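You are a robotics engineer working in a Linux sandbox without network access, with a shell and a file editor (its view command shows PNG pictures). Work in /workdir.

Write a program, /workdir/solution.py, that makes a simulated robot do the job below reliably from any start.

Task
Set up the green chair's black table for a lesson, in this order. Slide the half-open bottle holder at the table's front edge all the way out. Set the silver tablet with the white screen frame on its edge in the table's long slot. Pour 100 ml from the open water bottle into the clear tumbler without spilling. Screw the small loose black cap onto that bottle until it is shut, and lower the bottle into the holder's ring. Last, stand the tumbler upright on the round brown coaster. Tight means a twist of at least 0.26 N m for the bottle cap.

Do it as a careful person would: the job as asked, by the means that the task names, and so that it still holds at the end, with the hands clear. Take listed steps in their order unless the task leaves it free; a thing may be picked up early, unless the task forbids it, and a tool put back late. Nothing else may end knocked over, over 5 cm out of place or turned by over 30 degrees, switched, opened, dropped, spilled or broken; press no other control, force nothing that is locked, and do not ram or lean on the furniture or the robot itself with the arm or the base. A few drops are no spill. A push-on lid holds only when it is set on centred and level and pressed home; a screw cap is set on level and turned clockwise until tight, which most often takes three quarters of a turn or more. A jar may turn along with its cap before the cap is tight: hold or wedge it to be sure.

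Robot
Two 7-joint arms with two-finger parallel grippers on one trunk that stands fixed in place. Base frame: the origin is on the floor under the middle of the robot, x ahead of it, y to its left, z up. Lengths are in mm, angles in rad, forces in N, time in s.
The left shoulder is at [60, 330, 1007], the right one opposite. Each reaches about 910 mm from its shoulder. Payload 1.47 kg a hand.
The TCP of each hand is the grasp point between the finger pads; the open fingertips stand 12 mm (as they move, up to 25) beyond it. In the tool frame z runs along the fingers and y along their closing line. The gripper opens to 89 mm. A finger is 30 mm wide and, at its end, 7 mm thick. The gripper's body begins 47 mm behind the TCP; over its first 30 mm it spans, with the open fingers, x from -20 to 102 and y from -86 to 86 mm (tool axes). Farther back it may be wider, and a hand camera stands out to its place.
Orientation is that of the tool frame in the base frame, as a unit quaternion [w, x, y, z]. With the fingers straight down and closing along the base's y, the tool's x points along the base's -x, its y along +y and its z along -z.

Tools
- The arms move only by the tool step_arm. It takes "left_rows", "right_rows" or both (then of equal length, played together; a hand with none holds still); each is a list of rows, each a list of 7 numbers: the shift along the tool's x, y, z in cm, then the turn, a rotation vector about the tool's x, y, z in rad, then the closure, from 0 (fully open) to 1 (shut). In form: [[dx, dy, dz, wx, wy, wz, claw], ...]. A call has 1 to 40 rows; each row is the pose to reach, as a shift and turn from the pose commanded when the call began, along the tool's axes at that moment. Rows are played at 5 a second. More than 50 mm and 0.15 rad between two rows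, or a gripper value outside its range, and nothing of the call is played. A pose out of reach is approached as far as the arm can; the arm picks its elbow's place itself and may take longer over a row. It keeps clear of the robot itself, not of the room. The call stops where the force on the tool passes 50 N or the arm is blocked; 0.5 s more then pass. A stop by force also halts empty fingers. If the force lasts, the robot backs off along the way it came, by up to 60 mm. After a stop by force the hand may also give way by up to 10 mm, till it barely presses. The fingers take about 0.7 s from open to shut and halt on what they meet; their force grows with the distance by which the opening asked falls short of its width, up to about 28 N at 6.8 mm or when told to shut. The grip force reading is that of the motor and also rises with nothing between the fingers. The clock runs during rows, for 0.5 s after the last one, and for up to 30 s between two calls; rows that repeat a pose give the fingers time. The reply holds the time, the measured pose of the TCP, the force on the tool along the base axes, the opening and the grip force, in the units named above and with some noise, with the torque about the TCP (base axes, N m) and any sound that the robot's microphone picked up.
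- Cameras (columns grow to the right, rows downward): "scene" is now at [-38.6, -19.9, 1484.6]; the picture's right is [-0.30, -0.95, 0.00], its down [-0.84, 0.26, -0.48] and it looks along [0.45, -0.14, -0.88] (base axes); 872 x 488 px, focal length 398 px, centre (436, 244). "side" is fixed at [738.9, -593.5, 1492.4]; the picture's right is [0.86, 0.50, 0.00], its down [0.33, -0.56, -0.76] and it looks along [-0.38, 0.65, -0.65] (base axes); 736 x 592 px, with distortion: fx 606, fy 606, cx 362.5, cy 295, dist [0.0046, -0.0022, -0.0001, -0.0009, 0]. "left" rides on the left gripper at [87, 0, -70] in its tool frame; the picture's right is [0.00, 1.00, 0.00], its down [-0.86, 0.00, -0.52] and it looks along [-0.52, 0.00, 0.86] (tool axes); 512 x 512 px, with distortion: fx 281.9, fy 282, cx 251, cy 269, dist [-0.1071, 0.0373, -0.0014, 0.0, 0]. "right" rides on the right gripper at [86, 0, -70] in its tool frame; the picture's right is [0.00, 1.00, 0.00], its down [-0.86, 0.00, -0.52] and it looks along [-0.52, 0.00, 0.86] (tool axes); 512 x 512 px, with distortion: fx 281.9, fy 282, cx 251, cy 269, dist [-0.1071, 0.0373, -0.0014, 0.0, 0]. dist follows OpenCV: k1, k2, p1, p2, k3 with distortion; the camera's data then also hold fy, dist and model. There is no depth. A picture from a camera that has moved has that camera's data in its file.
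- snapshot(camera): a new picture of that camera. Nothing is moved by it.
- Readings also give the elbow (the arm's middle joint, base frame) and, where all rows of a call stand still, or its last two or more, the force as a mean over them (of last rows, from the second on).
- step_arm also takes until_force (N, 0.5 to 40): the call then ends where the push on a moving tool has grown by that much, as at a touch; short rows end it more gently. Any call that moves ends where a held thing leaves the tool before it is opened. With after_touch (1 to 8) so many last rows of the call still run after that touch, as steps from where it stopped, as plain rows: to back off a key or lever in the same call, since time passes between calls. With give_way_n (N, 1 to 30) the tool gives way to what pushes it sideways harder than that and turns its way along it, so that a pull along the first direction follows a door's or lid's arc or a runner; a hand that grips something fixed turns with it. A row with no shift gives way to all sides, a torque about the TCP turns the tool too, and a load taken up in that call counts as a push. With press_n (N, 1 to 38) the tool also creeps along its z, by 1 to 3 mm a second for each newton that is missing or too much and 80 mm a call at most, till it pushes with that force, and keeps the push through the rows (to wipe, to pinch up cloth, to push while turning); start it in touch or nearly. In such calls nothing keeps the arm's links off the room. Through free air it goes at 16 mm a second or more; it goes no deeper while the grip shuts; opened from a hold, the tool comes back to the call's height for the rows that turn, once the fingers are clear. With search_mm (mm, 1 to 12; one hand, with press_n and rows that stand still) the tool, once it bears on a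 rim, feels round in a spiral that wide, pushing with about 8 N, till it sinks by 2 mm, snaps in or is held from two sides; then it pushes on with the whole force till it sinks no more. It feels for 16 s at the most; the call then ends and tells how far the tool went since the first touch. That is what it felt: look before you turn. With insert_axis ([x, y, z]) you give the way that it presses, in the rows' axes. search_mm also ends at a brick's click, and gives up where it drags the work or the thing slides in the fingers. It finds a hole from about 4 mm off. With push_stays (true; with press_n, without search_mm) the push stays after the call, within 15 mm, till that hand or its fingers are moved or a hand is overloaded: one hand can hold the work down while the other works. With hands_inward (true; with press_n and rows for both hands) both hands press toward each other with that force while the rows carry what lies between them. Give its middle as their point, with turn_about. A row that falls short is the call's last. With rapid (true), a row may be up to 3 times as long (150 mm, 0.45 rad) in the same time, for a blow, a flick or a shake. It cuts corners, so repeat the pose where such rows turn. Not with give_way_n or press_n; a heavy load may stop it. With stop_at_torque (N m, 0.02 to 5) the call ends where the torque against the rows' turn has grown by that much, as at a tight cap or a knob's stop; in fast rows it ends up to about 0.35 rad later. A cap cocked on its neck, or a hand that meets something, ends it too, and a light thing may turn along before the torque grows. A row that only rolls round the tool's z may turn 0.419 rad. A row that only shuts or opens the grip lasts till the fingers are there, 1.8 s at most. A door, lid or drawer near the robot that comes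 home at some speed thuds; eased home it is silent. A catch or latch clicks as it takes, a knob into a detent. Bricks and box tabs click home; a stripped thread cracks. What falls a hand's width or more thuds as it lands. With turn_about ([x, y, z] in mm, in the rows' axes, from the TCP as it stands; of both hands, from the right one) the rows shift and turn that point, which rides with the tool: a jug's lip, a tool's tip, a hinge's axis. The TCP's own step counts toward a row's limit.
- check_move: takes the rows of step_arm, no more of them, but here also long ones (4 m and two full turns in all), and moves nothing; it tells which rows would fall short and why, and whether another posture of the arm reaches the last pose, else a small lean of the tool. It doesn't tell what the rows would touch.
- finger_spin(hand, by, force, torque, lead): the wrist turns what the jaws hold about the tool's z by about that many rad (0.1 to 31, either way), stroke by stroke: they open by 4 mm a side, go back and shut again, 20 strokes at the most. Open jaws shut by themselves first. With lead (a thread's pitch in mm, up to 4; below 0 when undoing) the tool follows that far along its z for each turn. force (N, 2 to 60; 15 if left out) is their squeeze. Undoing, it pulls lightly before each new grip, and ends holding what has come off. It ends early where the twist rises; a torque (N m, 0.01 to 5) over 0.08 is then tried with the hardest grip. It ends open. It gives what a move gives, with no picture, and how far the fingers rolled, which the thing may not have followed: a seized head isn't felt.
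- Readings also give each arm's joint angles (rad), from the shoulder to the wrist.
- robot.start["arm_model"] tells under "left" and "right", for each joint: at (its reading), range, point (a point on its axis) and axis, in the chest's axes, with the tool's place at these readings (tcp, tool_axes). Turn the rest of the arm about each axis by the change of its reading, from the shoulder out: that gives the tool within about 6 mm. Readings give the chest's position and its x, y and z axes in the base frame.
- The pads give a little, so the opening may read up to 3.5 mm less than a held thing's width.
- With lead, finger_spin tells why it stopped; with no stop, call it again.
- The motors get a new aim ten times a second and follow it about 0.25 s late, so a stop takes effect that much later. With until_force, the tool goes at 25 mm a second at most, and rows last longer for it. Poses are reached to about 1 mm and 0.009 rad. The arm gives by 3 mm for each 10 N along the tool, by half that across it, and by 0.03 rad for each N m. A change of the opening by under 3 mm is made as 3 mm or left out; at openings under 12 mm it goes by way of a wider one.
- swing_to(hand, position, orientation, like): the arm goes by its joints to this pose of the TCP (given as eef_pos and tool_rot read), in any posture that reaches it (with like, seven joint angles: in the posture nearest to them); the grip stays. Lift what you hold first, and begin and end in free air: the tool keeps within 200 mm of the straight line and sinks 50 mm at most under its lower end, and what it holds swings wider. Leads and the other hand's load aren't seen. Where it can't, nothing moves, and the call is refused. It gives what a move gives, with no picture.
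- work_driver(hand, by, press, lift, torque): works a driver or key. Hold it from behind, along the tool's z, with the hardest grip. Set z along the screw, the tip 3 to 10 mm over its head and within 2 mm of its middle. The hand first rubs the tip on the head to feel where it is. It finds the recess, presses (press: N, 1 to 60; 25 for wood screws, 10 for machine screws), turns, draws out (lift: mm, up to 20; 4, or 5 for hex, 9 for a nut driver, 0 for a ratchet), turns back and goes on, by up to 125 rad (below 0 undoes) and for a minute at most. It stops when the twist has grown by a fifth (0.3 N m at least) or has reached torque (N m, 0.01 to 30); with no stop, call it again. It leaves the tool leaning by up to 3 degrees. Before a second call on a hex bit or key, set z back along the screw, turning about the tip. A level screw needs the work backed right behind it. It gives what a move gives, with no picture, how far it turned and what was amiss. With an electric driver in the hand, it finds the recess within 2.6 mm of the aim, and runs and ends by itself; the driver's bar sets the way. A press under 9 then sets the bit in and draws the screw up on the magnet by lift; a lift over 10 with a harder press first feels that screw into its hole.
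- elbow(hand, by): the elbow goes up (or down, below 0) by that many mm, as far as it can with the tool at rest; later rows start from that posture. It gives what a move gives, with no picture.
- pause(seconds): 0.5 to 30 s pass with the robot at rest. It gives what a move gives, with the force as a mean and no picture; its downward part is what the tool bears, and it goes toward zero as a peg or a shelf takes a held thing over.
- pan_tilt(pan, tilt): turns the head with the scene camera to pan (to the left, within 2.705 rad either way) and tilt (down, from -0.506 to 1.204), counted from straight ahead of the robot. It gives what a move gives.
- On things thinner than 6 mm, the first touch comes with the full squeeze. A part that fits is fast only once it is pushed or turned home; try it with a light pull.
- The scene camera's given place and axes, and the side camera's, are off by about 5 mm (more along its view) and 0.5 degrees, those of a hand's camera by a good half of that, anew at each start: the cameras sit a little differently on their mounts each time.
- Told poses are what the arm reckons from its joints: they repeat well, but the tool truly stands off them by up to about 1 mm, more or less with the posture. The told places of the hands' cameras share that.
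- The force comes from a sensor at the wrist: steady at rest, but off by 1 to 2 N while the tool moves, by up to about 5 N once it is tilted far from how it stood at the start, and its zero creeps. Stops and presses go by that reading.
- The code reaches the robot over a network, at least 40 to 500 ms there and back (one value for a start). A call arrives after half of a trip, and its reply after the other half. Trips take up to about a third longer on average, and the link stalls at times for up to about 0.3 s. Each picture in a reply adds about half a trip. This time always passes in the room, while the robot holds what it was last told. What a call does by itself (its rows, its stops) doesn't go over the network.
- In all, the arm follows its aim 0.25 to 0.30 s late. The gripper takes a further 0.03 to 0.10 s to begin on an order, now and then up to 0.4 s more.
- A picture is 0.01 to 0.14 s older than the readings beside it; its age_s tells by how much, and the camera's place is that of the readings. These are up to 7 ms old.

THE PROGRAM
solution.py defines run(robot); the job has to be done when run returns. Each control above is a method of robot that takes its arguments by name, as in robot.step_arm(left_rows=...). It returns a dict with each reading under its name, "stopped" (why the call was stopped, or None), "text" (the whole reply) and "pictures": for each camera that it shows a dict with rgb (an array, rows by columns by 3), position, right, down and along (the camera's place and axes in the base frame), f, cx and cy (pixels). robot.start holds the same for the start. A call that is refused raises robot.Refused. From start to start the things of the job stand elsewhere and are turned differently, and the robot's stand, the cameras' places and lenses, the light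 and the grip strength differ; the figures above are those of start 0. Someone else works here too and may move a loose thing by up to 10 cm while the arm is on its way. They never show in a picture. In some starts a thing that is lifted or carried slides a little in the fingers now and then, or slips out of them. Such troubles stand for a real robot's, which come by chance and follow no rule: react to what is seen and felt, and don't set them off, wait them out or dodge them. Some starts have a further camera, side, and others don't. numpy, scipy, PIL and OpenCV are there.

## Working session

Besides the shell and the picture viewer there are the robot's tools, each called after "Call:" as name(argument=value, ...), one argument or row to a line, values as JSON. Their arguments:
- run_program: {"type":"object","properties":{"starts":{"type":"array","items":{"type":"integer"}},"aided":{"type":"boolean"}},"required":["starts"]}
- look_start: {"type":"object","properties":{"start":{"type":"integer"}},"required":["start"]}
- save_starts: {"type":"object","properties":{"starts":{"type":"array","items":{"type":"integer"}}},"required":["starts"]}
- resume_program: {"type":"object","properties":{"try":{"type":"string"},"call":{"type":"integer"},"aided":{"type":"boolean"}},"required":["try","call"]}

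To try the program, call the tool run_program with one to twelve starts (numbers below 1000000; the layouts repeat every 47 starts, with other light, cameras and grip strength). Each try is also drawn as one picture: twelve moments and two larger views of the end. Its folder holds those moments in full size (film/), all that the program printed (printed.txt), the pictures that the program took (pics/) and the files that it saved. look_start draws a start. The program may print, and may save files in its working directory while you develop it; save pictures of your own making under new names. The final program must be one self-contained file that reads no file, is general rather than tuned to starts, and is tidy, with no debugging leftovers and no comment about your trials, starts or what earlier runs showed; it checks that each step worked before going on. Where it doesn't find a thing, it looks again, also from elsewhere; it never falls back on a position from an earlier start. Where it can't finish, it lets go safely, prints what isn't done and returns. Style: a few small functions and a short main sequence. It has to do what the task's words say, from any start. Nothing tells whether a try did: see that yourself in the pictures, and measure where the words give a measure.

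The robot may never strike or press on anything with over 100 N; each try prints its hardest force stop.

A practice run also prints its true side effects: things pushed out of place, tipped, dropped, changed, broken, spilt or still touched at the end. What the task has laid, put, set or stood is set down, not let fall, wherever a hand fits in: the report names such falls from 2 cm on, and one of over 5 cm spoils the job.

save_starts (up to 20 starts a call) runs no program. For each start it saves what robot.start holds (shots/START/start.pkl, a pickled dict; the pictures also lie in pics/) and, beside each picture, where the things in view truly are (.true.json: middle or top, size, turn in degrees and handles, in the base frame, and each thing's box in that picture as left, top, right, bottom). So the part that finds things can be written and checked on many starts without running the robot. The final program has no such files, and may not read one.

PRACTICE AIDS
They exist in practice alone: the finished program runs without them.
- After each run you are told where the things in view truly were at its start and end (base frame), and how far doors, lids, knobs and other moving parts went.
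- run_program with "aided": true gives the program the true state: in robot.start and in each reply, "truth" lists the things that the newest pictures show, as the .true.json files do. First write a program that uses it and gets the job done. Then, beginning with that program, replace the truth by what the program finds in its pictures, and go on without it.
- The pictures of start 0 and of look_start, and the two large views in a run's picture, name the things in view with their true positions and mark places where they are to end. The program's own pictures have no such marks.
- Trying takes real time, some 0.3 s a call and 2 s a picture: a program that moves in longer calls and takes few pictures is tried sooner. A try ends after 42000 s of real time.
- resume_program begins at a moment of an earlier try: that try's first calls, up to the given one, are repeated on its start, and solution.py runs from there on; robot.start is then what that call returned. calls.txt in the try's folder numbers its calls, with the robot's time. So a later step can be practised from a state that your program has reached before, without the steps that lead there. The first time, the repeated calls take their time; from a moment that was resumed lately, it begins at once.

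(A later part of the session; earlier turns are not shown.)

```bash
cd /workdir && ls && wc -l src/*.py && cat src/a_geometry.py
```

```text
__pycache__
build.py
dev_tail.py
devlib.py
dry.py
dry1.py
dump.py
dv.py
exp
last.sh
lib0.py
pics
prog.py
runs
see.py
sheet.py
shots
solution.py
src
start0
t1.py
t2.py
t3.py
t4.py
tm.py
v
vt.py
wp.py
  133 src/a_geometry.py
  139 src/b_vision.py
  167 src/c_arm.py
  167 src/d_scene.py
  456 src/e_steps.py
 1062 total
"""Sets up the chair's table for a lesson: holder out, tablet in its slot, 100 ml poured, bottle shut and
stowed, tumbler on its coaster.

Lengths are in mm and angles in degrees. A place is (x, y, turn) in the base frame; a pose is (position, axes).
The table's own frame lies in the middle of its slot, with x away from the robot and y along the slot.
"""
import itertools

import cv2
import numpy as np
from scipy.optimize import least_squares
from scipy.spatial import KDTree
from scipy.spatial.transform import Rotation

UP = np.array([0., 0., 1.])
TOP = 770.  # height of the table top
HIGH = TOP + 290  # an empty hand travels freely at this height
RIGHT_EDGE, SLOT_DEPTH = -209.4, 13
RING_Y, RING_OUT, RING_DEPTH = 250., -75., 60  # the holder's ring in the table's frame
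TABLET_WIDTH, TABLET_LENGTH = 137.6, 212.8
BOTTLE_HEIGHT, SHUT_HEIGHT, MOUTH_RADIUS = 174, 178, 13
TUMBLER_HEIGHT = 92
WALL_HEIGHTS = np.arange(0, 70, .25)  # the tumbler's inside
WALL_RADII = 31 + .06 * WALL_HEIGHTS
GRIP_HEIGHT, CAP_GRIP = 60, 26  # the TCP's height over the underside of the bottle and of the cap
TIPS = 24  # how far the shut fingertips stand beyond the TCP
PORTION = 100.  # ml
YIELD = 11.  # ml that a degree more of tilt lets out of the bottle
TWIST = .38  # N m


class Failure(Exception):
    """A step did not work out as it should."""


def require(condition, complaint):
    if not condition:
        raise Failure(complaint)


# ---------------------------------------------------------------- geometry

def turn(vector):
    return cv2.Rodrigues(np.radians(np.asarray(vector, float)))[0]


def turn_of(axes):
    return np.degrees(Rotation.from_matrix(axes).as_rotvec())


def yaw(angle):
    return turn(UP * angle)


def heading(azimuth):
    return yaw(azimuth)[:, 0]


def spot(place, z):
    return np.array([place[0], place[1], z], float)


def apart(place, other):
    return np.hypot(place[0] - other[0], place[1] - other[1])


def hand_axes(azimuth, pitch, roll=0):
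    """The fingers point along the azimuth, that far below level. At roll 0 the camera is on top."""
    return yaw(azimuth) @ turn([0, pitch, 0]) @ np.array([[0., 0, 1], [0, -1, 0], [1, 0, 0]]) @ yaw(roll)


def between(first, last, fractions=np.linspace(0, 1, 9)):
    swing = turn_of(first[1].T @ last[1])
    return [(first[0] + (last[0] - first[0]) * part, first[1] @ turn(swing * part)) for part in fractions]


def cloud(poses, points):
    """Where points that ride with the tool are at all these poses."""
    return np.vstack([position + points @ axes.T for position, axes in poses])


def outline(half_x, half_y, corner, z, centre=(0, 0), spacing=3.):
    """Points and outward normals along a level rectangle with round corners."""
    angle = np.linspace(0, 2 * np.pi, 4 * int(corner / spacing * 1.6 + 1), endpoint=False)
    angle += angle[1] / 2
    inner = np.array([half_x, half_y]) - corner
    normals = [np.c_[np.cos(angle), np.sin(angle)]]
    points = [np.sign(normals[0]) * inner + corner * normals[0]]
    for normal in np.array([[1., 0], [-1, 0], [0, 1], [0, -1]]):
        length = abs(normal[::-1]) @ inner
        along = np.arange(spacing / 2 - length, length, spacing)[:, None] * normal[::-1]
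        points.append(normal * [half_x, half_y] + along)
        normals.append(normal + 0 * along)
    points, normals = np.vstack(points) + centre, np.vstack(normals)
    return np.c_[points, np.full(len(points), z)], np.c_[normals, np.zeros(len(points))]


def circle(radius, z, spacing=1.):
    return outline(radius, radius, radius, z, spacing=spacing)


def placed(shape, place):
    """An outline at a place, which may go on with a rise and two tilts."""
    rise, *tilts = place[3:] if len(place) > 3 else (0, 0, 0)
    axes = yaw(place[2]) @ turn([*tilts, 0])
    return (shape[0] - TOP * UP) @ axes.T + spot(place, TOP + rise), shape[1] @ axes.T


def hand_points(opening):
    """Points that fill the hand, in the tool frame: fingers, links, body, plug, camera and wrist."""
    half = opening / 2
    boxes = [((-15, 15), (half, half + 12), (-30, 20)), ((-15, 15), (half, half + 42), (-80, -45)),
             ((-24, 24), (0, 62), (-75, -47)), ((-30, 30), (0, 65), (-110, -75)), ((-37, 37), (0, 65), (-150, -110)),
             ((-55, -35), (0, 20), (-120, -82)), ((37, 112), (0, 22), (-98, -66)), ((-42, 42), (0, 42), (-290, -150))]
    points = np.array([point for box in boxes for point in itertools.product(*(np.linspace(*side, 4) for side in box))])
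    return np.vstack([points, points * [1, -1, 1]])


SHAPES = {
    'table': [outline(202.1, 274.8, 28.4, TOP, (174.7, 65.4), 6), outline(7.3, 169, 3, TOP, spacing=4)],
    'tablet': [outline(61, 96.5, 1, TOP + 9.8), outline(TABLET_WIDTH / 2, TABLET_LENGTH / 2, 8, TOP + 9.8)],
    'ring': [circle(38, TOP - 8)],
    'bottle': [circle(17.3, TOP + 158), circle(14, TOP + 158), circle(MOUTH_RADIUS, TOP + 173)],
    'shut bottle': [circle(16.2, TOP + SHUT_HEIGHT)],
    'tumbler': [circle(38.7, TOP + 91)],
    'cap': [circle(16.2, TOP + 15)],
    'coaster': [circle(50.7, TOP + 5.5)]}
BRIGHT_OUTSIDE = {'table': (1, 1), 'tablet': (1, -1)}  # for each outline, the side that is the brighter one
BULK = {'bottle': [(35, 115), (28, 135), (19, SHUT_HEIGHT)], 'tumbler': [(40, TUMBLER_HEIGHT)],
        'cap': [(17, 16)], 'coaster': [(51, 6)]}  # upright cylinders: radius, height
BULK['shut bottle'] = BULK['bottle']
```

```bash
cd /workdir && cat src/b_vision.py
```

```text
# ---------------------------------------------------------------- vision

class View:
    """A picture, with its camera's place and focal length corrected by the errors of the mount."""

    def __init__(self, camera, picture, mount):
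        self.camera, self.picture = camera, picture
        self.grey = cv2.GaussianBlur(picture['rgb'].astype(np.float32).mean(2), (0, 0), .7)
        self.correct(mount)

    def correct(self, mount):
        told = self.picture
        axes = np.c_[told['right'], told['down'], told['along']]
        self.position, self.axes = told['position'] + axes @ mount[:3], axes @ turn(mount[3:6])
        self.focal = np.array([told['f'], told.get('fy', told['f'])]) * (1 + mount[6] / 100)
        self.bloom = mount[7]

    def project(self, points):
        local = (points - self.position) @ self.axes
        depth = np.maximum(local[..., 2], 1e-3)
        x, y = np.clip(local[..., 0] / depth, -2, 2), np.clip(local[..., 1] / depth, -2, 2)
        k1, k2, p1, p2, k3 = self.picture.get('dist', np.zeros(5))
        r2 = x * x + y * y
        gain = 1 + r2 * (k1 + r2 * (k2 + r2 * k3))
        bent = np.stack([x * gain + 2 * p1 * x * y + p2 * (r2 + 2 * x * x),
                         y * gain + 2 * p2 * x * y + p1 * (r2 + 2 * y * y)], -1)
        return bent * self.focal + [self.picture['cx'], self.picture['cy']]

    def read(self, pixels):
        return cv2.remap(self.grey, pixels.astype(np.float32), None, cv2.INTER_CUBIC, borderValue=np.nan)

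    def edges(self, points, normals, sign, reach):
        """The strongest step in brightness across an outline near each of its points: found, where, which way."""
        pixels = self.project(points)
        along = self.project(points + np.cross(UP, normals)) - pixels
        across = np.c_[-along[:, 1], along[:, 0]] / (np.linalg.norm(along, axis=1)[:, None] + 1e-9)
        across *= np.sign(((self.project(points + normals) - pixels) * across).sum(1))[:, None]
        offsets = np.arange(-reach - 1, reach + 1.01, .25)
        profile = self.read(pixels[:, None] + offsets[:, None] * across[:, None])
        step = np.nan_to_num(sign * (profile[:, 6:] - profile[:, :-6]))
        best = step.argmax(1)
        near = abs(np.arange(step.shape[1]) - best[:, None]) < 7
        weight = np.maximum(step - .6 * step.max(1, keepdims=True), 0) * near
        shift = weight @ offsets[3:-3] / (weight.sum(1) + 1e-9)
        found = (step.max(1) > 6) & (best > 0) & (best < step.shape[1] - 1) & ~np.isnan(profile).any(1)
        return found, pixels + shift[:, None] * across, across


def match(view, shape, centre, span, cell, turns):
    """How well the picture's edges run along a level outline, for each turn and each place on a grid."""
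    size = int(np.linalg.norm(shape[0][:, :2], axis=1).max() / cell) + 3
    steps = int(span / cell)
    offsets = np.arange(-steps - size, steps + size + 1) * cell
    x, y = np.meshgrid(centre[0] + offsets, centre[1] + offsets, indexing='ij')
    flat = view.read(view.project(np.dstack([x, y, 0 * x + shape[0][0, 2]])))
    gx, gy = np.gradient(cv2.GaussianBlur(flat, (0, 0), .6))
    power = gx * gx + gy * gy
    if not np.isnan(power).all():
        power += 3 * np.nanmedian(power) + .1
    fields = [np.nan_to_num(field / power) for field in (gx * gx - gy * gy, 2 * gx * gy)]
    scores = np.zeros((len(turns), 2 * steps + 1, 2 * steps + 1))
    for score, angle in zip(scores, turns):
        points, normals = placed(shape, (0, 0, angle))
        nx, ny = normals.T[:2]
        for field, weights in zip(fields, (nx * nx - ny * ny, 2 * nx * ny)):
            template = np.zeros((2 * size + 1, 2 * size + 1), np.float32)
            np.add.at(template, tuple(np.round(points[:, :2] / cell).astype(int).T + size), weights / len(weights))
            score += cv2.matchTemplate(field, template, cv2.TM_CCORR)
    return scores


def search(views, shapes, centre, span, cell, turns=(0,)):
    """The place at which the outlines fit the views best, and how well they fit there, from 0 to 1."""
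    scores = np.mean([match(view, shape, centre, span, cell, turns) for view in views for shape in shapes], 0)
    which, *peak = np.unravel_index(scores.argmax(), scores.shape)
    plane = cv2.GaussianBlur(scores[which], (0, 0), 1)
    grid = np.indices(plane.shape)
    weight = np.maximum(plane - .8 * plane[tuple(peak)], 1e-9) * (np.hypot(grid[0] - peak[0], grid[1] - peak[1]) < 3.5)
    middle = (grid * weight).sum((1, 2)) / weight.sum()
    return np.r_[centre[:2] + (middle - len(plane) // 2) * cell, turns[which]], scores.max()


def refine(views, places, mounts=()):
    """Moves the table or the tablet, and the cameras' mounts if given, until the outlines lie on the edges seen."""
    loose = {'table': [50, 50, 20, .01, .01, .01], 'tablet': [50, 50, 20, .5, .3, 1]}
    start = np.concatenate([np.r_[place[:3], 0, 0, 0] for place in places.values()] + [mounts[name] for name in mounts])
    spread = np.concatenate([loose[name] for name in places] + [[3, 3, 3, .3, .3, .3, .7, .3]] * len(mounts))

    def unpack(state):
        count = 6 * len(places)
        return dict(zip(places, state[:count].reshape(-1, 6))), dict(zip(mounts, state[count:].reshape(-1, 8)))

    def outlines(state):
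        new_places, new_mounts = unpack(state)
        for view in views:
            if mounts:
                view.correct(new_mounts[view.camera])
            for name, place in new_places.items():
                for shape, sign in zip(SHAPES[name], BRIGHT_OUTSIDE[name]):
                    points, normals = placed(shape, place)
                    if shape is SHAPES['table'][0]:  # a side that faces the camera shows its lower edge
                        points[((view.position - points) * normals).sum(1) > 0, 2] -= 16.6
                    yield view, points, normals, sign

    def errors(state):
        misses = np.concatenate([((view.project(points) - pixels) * across).sum(1)[found] + sign * view.bloom
                                 for (view, points, _, sign), (found, pixels, across) in zip(outlines(state), seen)])
        damped = np.sign(misses) * reach / 5 * np.sqrt(np.log1p((5 * misses / reach) ** 2))
        return np.r_[damped, .7 * (state - start) / spread]

    state = start
    for reach in (8, 4, 2, 1.5):
        seen = [view.edges(points, normals, sign, reach) for view, points, normals, sign in outlines(state)]
        state = least_squares(errors, state, x_scale='jac', max_nfev=5).x
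    return unpack(state)


def near_wall(view, tumbler):
    """The brightness of the tumbler's inner wall on the camera's side, by height and by angle."""
    towards = view.position - spot(tumbler, 0)
    angles = np.arctan2(towards[1], towards[0]) + np.radians(np.linspace(-55, 55, 56))
    wall = np.dstack([tumbler[0] + np.outer(WALL_RADII, np.cos(angles)), tumbler[1] + np.outer(WALL_RADII, np.sin(angles)),
                      TOP + WALL_HEIGHTS[:, None] + 0 * angles])
    return np.nan_to_num(view.read(view.project(wall)))


def water_in(gain, least, most):
    """The ml in the tumbler, from the band by which its wall has grown lighter; None if no level is clear within
    the bounds."""
    step, heights, radii = np.median(gain[8:] - gain[:-8], 1), WALL_HEIGHTS[4:-4], WALL_RADII[4:-4]
    floor = np.argmax(step * (heights < 18))
    if step[floor] < 4:
        return 0.
    volumes = np.cumsum(np.pi * radii ** 2 * np.gradient(heights) / 1000)
    volumes -= volumes[floor]
    drop = -step * (volumes > max(least, 18)) * (volumes < most)
    return volumes[drop.argmax()] if drop.max() > max(3, .22 * step[floor]) else None
```

```bash
cd /workdir && cat src/c_arm.py src/d_scene.py
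```

```text
# ---------------------------------------------------------------- arms

class Arm:
    """One arm: its last readings, its kinematics and its moves."""

    def __init__(self, robot, name):
        self.robot, self.name = robot, name
        self.claw, self.way_out = 0., np.zeros(3)
        self.load = self.bulk = self.origin = self.held_width = None
        model, chest = robot.start['arm_model'][name], np.array(robot.start['chest position'])
        self.zero, (self.lowest, self.highest) = np.array(model['at']), np.array(model['range']).T
        self.pivots, self.hinges = np.array(model['point']) + chest, np.array(model['axis'])
        self.tool = np.array(model['tcp']) + chest, np.array(model['tool_axes']).T
        self.sense = self.hinges[0][2]  # the odd joints of the two arms count opposite ways
        self.note(robot.start)

    def note(self, reply):
        self.position, quaternion, self.joints, self.width, self.force = (
            np.array(reply[f'{self.name}_{key}']) for key in ('eef_pos', 'tool_rot', 'joint angles', 'width', 'ft_force'))
        self.axes = Rotation.from_quat(np.roll(quaternion, -1)).as_matrix()
        self.pose = self.position, self.axes

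    def call(self, control, **arguments):
        reply = getattr(self.robot, control)(**arguments)
        self.note(reply)
        return reply

    def forward(self, joints):
        """The tool's pose at these joint angles, and a point on each joint's axis with that axis."""
        axes, shift, pivots, hinges = np.eye(3), np.zeros(3), [], []
        for pivot, hinge, angle in zip(self.pivots, self.hinges, joints - self.zero):
            pivots.append(axes @ pivot + shift)
            hinges.append(axes @ hinge)
            axes = axes @ cv2.Rodrigues(hinge * angle)[0]
            shift = pivots[-1] - axes @ pivot
        return axes @ self.tool[0] + shift, axes @ self.tool[1], np.array(pivots), np.array(hinges)

    def forearm(self, joints):
        """Points along the middle of the wrist and the bent forearm."""
        *_, pivots, hinges = self.forward(joints)
        bend = np.array([[0, 0], [0, 55], [60, 68], [120, 58], [180, 25], [240, 0]])
        return pivots[5] - bend * [self.sense, 1] @ hinges[4:6]

    def inverse(self, pose, joints):
        """Joint angles for a pose, with the elbow up, the wrist not flipped and no joint at its limit, or None."""
        for step in range(70):
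            position, axes, pivots, hinges = self.forward(joints)
            error = np.r_[(pose[0] - position) / 300, cv2.Rodrigues(pose[1] @ axes.T)[0].ravel()]
            if step > 12 and np.linalg.norm(error) < .005:
                return joints
            jacobian = np.c_[np.cross(hinges, position - pivots) / 300, hinges].T
            solver = jacobian.T @ np.linalg.inv(jacobian @ jacobian.T + 1e-3 * np.eye(6))
            wish = -.2 * joints * (np.arange(7) == 2) * (step < 40)
            change = solver @ (error - jacobian @ wish) + wish
            joints = np.clip(joints + change / max(1, abs(change).max() / .3), self.lowest + [.1, .1, .1, .5, .1, 1.9, .1],
                             self.highest - .1)
        return None

    def postures(self, poses):
        """Joint angles with which the arm can go through the poses, or None. With a load it keeps its posture."""
        reach = poses[0][0] - 250 * poses[0][1][:, 2] - self.pivots[1]
        seeds = [[self.sense * np.arctan2(reach[1], reach[0]), .2, 0, 1.6, wrist, 1.3, roll]
                 for wrist, roll in itertools.product((0, 1.5, -1.5), (-1.7, 1.7))]
        best, most = None, 0
        for seed in [self.joints] if self.load else seeds:
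            track = [np.array(seed)]
            for pose in poses:
                if track[-1] is not None:
                    track.append(self.inverse(pose, track[-1]))
            if track[-1] is not None:
                room = np.minimum(track[1:] - self.lowest, self.highest - track[1:]).min() + .1 * track[1][5]
                if room > most:
                    best, most = track[1:], room
        return best

    def follow(self, poses, **options):
        """Goes through the poses at five a second. Returns why the arm stopped early, or None."""
        for first in range(0, len(poses), 40):
            rows = [[*(position - self.position) @ self.axes / 10, *np.radians(turn_of(self.axes.T @ axes)), self.claw]
                    for position, axes in poses[first:first + 40]]
            stopped = self.call('step_arm', **{f'{self.name}_rows': np.array(rows).tolist()}, **options)['stopped']
            if stopped:
                return stopped
        return None

    def move(self, position, axes=None, speed=130):
        """Goes straight to a pose, easing in and out."""
        axes = self.axes if axes is None else axes
        for _ in range(2):  # an arm that was pressing on something needs a second go
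            length = max(np.linalg.norm(position - self.position), 5.5 * np.linalg.norm(turn_of(self.axes.T @ axes)))
            count = int(np.ceil(5 * length / speed)) + 1
            parts = np.sin(np.arange(1, count + 1) / count * np.pi / 2) ** 2
            stopped = self.follow(between(self.pose, (position, axes), parts))
            require(not stopped, f'the {self.name} arm was stopped: {stopped}')
            if np.linalg.norm(position - self.position) < 3:
                return
        require(np.linalg.norm(position - self.position) < 8, f'the {self.name} arm fell short')

    def feel(self, shift, force, speed=15):
        """Shifts slowly until the push on the hand has grown by the force. Returns whether it did."""
        count = int(np.ceil(5 * np.linalg.norm(shift) / speed))
        poses = between(self.pose, (self.position + shift, self.axes), np.arange(1, count + 1) / count)
        return bool(self.follow(poses, until_force=force))

    def grip(self, opening):
        self.claw = float(np.clip(1 - opening / 89, 0, 1))
        if abs(self.width - opening) > 1:
            self.follow([self.pose] * 2)

    def withdraw(self):
        """Backs away from the last thing touched and rises above the table."""
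        if self.way_out.any():
            self.move(self.position + self.way_out, speed=70)
        self.way_out = np.zeros(3)
        if self.position[2] < HIGH - 20:
            self.move(spot(self.position, HIGH))

    def travel(self, poses):
        """Takes the empty hand over the table to above the first pose, in a posture that suits them all."""
        above = spot(poses[0][0], max(HIGH, poses[0][0][2])), poses[0][1]
        track = self.postures([above, *poses])
        require(track, f'the {self.name} arm has no posture for the move')
        self.withdraw()
        try:
            self.call('swing_to', hand=self.name, position=above[0].tolist(), like=track[0].tolist(),
                      orientation=np.roll(Rotation.from_matrix(above[1]).as_quat(), 1).tolist())
        except self.robot.Refused:
            self.move(*above)

    def park(self):
        side = -self.sense
        place = np.array([330, 480 * side, HIGH + 40])
        if np.linalg.norm(self.position - place) > 20:
            self.travel([(place, hand_axes(-60 * side, 90))])

    def take(self, name, place, widths):
        """Shuts the fingers on a thing and notes its bulk in the tool frame."""
        self.grip(0)
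        if not widths[0] < self.width < widths[1]:
            self.grip(89)
            raise Failure(f'the {name} is not between the fingers')
        rims = [circle(radius, z, 20)[0] for radius, height in BULK.get(name, [(1, 0)]) for z in (TOP, TOP + height)]
        self.load, self.origin, self.held_width = name, self.pose, self.width
        self.bulk = (np.vstack(rims) + spot(place, 0) - self.position) @ self.axes

    def holds(self):
        return self.load is not None and abs(self.width - self.held_width) < 5

    def check_hold(self):
        require(self.holds(), f'the {self.load} slipped out')

    def lower_into(self, seat, axes, depth, offsets, force):
        """Lowers the load into a recess that deep, trying to the sides if it meets the rim."""
        for offset in offsets:
            self.move(seat + offset + (depth + 12) * UP, axes, speed=60)
            self.feel(-(depth + 16) * UP, force, 10 + depth / 6)
            self.check_hold()
            if self.position[2] < seat[2] + depth / 2:
                return
            self.move(self.position + 12 * UP, speed=40)
        raise Failure(f'the {self.load} does not go in')

    def release(self, opening=89):
        self.load = None
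        self.grip(opening)


# ---------------------------------------------------------------- what the robot knows of the scene

class Scene:
    """The two arms, the cameras' mounts and the last seen place of each thing."""

    def __init__(self, robot):
        self.robot, self.left, self.right = robot, Arm(robot, 'left'), Arm(robot, 'right')
        self.mounts = {camera: np.zeros(8) for camera in ('left', 'right', 'scene')}
        self.places = {}
        self.cramped = False  # whether a hand has found no room
        self.tablet_edge = None  # once the tablet stands in the slot: the middle of its top, in the table's frame
        self.dry_wall = None  # how the tumbler's wall looked before the pour
        self.tilt = 42.  # up to this angle the bottle lets no water out

    def look(self, *cameras):
        return [View(camera, self.robot.snapshot(camera=camera)['pictures'][camera], self.mounts[camera])
                for camera in cameras]

    def on_table(self, x, y, height=0):
        table = self.places['table']
        return spot(table, TOP) + yaw(table[2]) @ [x, y, height]

    def in_table(self, place):
        table = self.places['table']
        return (spot(place, 0) - spot(table, 0)) @ yaw(table[2])

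    def heading(self, azimuth):
        return heading(self.places['table'][2] + azimuth)

    def hand_axes(self, azimuth, pitch, roll=0):
        return hand_axes(self.places['table'][2] + azimuth, pitch, roll)

    def overlook(self, arm, stand, target, azimuth):
        """Puts a hand high over the table, as near to the stand as it easily gets, pointing at the target."""
        position = self.on_table(*stand, HIGH + 20 - TOP)
        reach = position[:2] - arm.pivots[1][:2]
        position[:2] -= reach * max(0, 1 - 500 / np.linalg.norm(reach))
        towards = self.on_table(*target) - position
        lean = np.cross(-UP, towards) / np.linalg.norm(towards)
        arm.travel([(position, turn(np.degrees(lean)) @ self.hand_axes(azimuth, 90))])
        arm.grip(89)

    def tour(self, shift=0):
        """Four views of the table from the left hand."""
        if self.right.position[2] > HIGH - 20:
            self.right.park()
        views = []
        for stand, azimuth in (((110, 150), 170), ((170, 90), -90), ((220, 170), 0), ((150, 230), 80)):
            self.overlook(self.left, np.add(stand, shift), (190, 140), azimuth)
            views += self.look('left')
        return views

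    def recognise(self, name, views, centre, span, least):
        """Notes the place of a thing if the views show it within the span."""
        if name in BRIGHT_OUTSIDE:
            turns = np.arange(-45, 46, 3.) if span > 30 else self.places[name][2] + np.arange(-6., 7, 1.5)
            place, score = search(views, SHAPES[name], centre, span, 4 if span > 30 else 2, turns)
            if score > least:
                self.places[name] = refine(views, {name: place})[0][name][:3]
        else:
            place, score = search(views, SHAPES[name], centre, span, 1.5)
            if score > least:
                self.places[name] = search(views, SHAPES[name], place, 5, .6)[0]
        return score > least

    def confirm(self, name, views):
        """Whether the views show a thing about where it was rather than elsewhere; its place is brought up to date."""
        if name not in self.places:
            return False
        place, square = self.places[name], name in BRIGHT_OUTSIDE
        best, score = search(views, SHAPES[name], place, 120, 3 if square else 1.5, [place[2]])
        least = np.clip(score - .15, .25, 1 if square else .37) if apart(best, place) > 15 else .25
        return self.recognise(name, views, place, 12, least)

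    def track_table(self, views):
        """The chair swivels and rolls easily, so its table is measured again and again."""
        require(self.recognise('table', views, self.places['table'], 30, .25), 'the table is not to be seen')

    def find(self, name, views=()):
        """Looks for a thing all over the table: in the views given, then from more and more sides."""
        for shift in (None, 0, (60, -70), (-40, 70)):
            views = views if shift is None else self.tour(shift)
            if views and self.recognise(name, views, self.on_table(175, 65), 330, .4):
                return
        raise Failure(f'the {name} is not to be seen')

    def locate(self, *names):
        """Brings the places of the table and of these things up to date, and leaves the left hand watching the first."""
        for name in names[::-1]:
            for again in (False, True):
                if again or name not in self.places:
                    self.find(name)
                x, y, _ = self.in_table(self.places[name])
                self.overlook(self.left, (x - 20, max(y + 60, 150)), (x, y), 80)
                views = self.look('left')
                self.track_table(views + self.look('scene'))
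                if self.confirm(name, views):
                    break

    def obstacles(self, ignore):
        """Upright cylinders (x, y, radius, top) that hold all that stands on the table."""
        cylinders = [(*self.places[name][:2], radius, TOP + height) for name in BULK
                     if name in self.places and name not in ignore for radius, height in BULK[name]]
        if self.tablet_edge is not None:
            x, y, height = self.tablet_edge
            cylinders += [(*self.on_table(x * part, y + along)[:2], 10, TOP + height * part)
                          for part in (.4, .7, 1) for along in np.linspace(-100, 100, 11)]
        return np.array(cylinders).reshape(-1, 4)

    def clearance(self, points, ignore=()):
        """The least gap between these points and the things on the table."""
        x, y, z = points.T
        middle_x, middle_y, radius, top = self.obstacles(ignore).T[:, :, None]
        return np.maximum(np.hypot(x - middle_x, y - middle_y) - radius, z - top).min(initial=100)

    def choose(self, arm, options, roomy=22):
        """Of (gap, poses, ...) in order of liking: the first that is roomy, or else the roomiest, that is within reach,
        keeps the hands apart and the forearm off the things."""
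        other = self.right if arm is self.left else self.left
        hand = KDTree(cloud([other.pose], hand_points(other.width)))
        for gap, poses, *rest in sorted(options, key=lambda option: -min(option[0], roomy)):
            way = [(spot(poses[0][0], HIGH), poses[0][1]), *poses]
            if gap > 0 and hand.query(cloud(way, hand_points(60)))[0].min() > 25:
                track = arm.postures(between(arm.pose, poses[0], (.3, .6)) + poses if arm.load else way)
                if track and self.clearance(np.vstack([*map(arm.forearm, track[-len(poses):])]), [arm.load]) > 48:
                    return poses, *rest
        self.cramped = True
        raise Failure(f'the {arm.name} hand finds no room')

    def approach(self, arm, name, poses, cameras):
        """Goes through the poses, which end at a thing, making sure on the way that it has not been moved."""
        planned = self.places[name]
        for position, axes in poses:
            if not self.confirm(name, self.look(*cameras)):
                self.places.pop(name)
                raise Failure(f'the {name} is no longer where it was')
            shift = spot(self.places[name] - planned, 0)
            arm.move(position + shift, axes, speed=110 if position is poses[0][0] else 50)
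            arm.way_out = poses[0][0] + shift - arm.position

    def carry(self, arm, position, axes):
        """Carries the load to a pose, no higher than the things in the way ask for."""
        points = np.vstack([hand_points(arm.width), arm.bulk])
        for z in max(arm.position[2], position[2]) + np.arange(0, 181, 20):
            level = (spot(arm.position, z), arm.axes), (spot(position, z), axes)
            if self.clearance(cloud(between(*level), points), [arm.load]) > 8:
                break
        for pose in (*level, (position, axes)):
            if np.linalg.norm(pose[0] - arm.position) > 2 or pose is level[1]:
                arm.move(*pose, speed=70)
                arm.check_hold()

    def let_go(self):
        """Puts back what the hands hold and takes them clear."""
        for arm in (self.left, self.right):
            try:
                if arm.holds() and np.linalg.norm(arm.position - arm.origin[0]) > 10:
                    arm.move(arm.position, arm.origin[1], speed=70)
                    self.carry(arm, arm.origin[0] + 20 * UP, arm.origin[1])
                    arm.feel(-30 * UP, 2.5)
                if arm.load is not None:
                    arm.release()
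                arm.park()
            except (Failure, self.robot.Refused) as trouble:
                print(f'Could not clear the {arm.name} hand: {trouble}')
```

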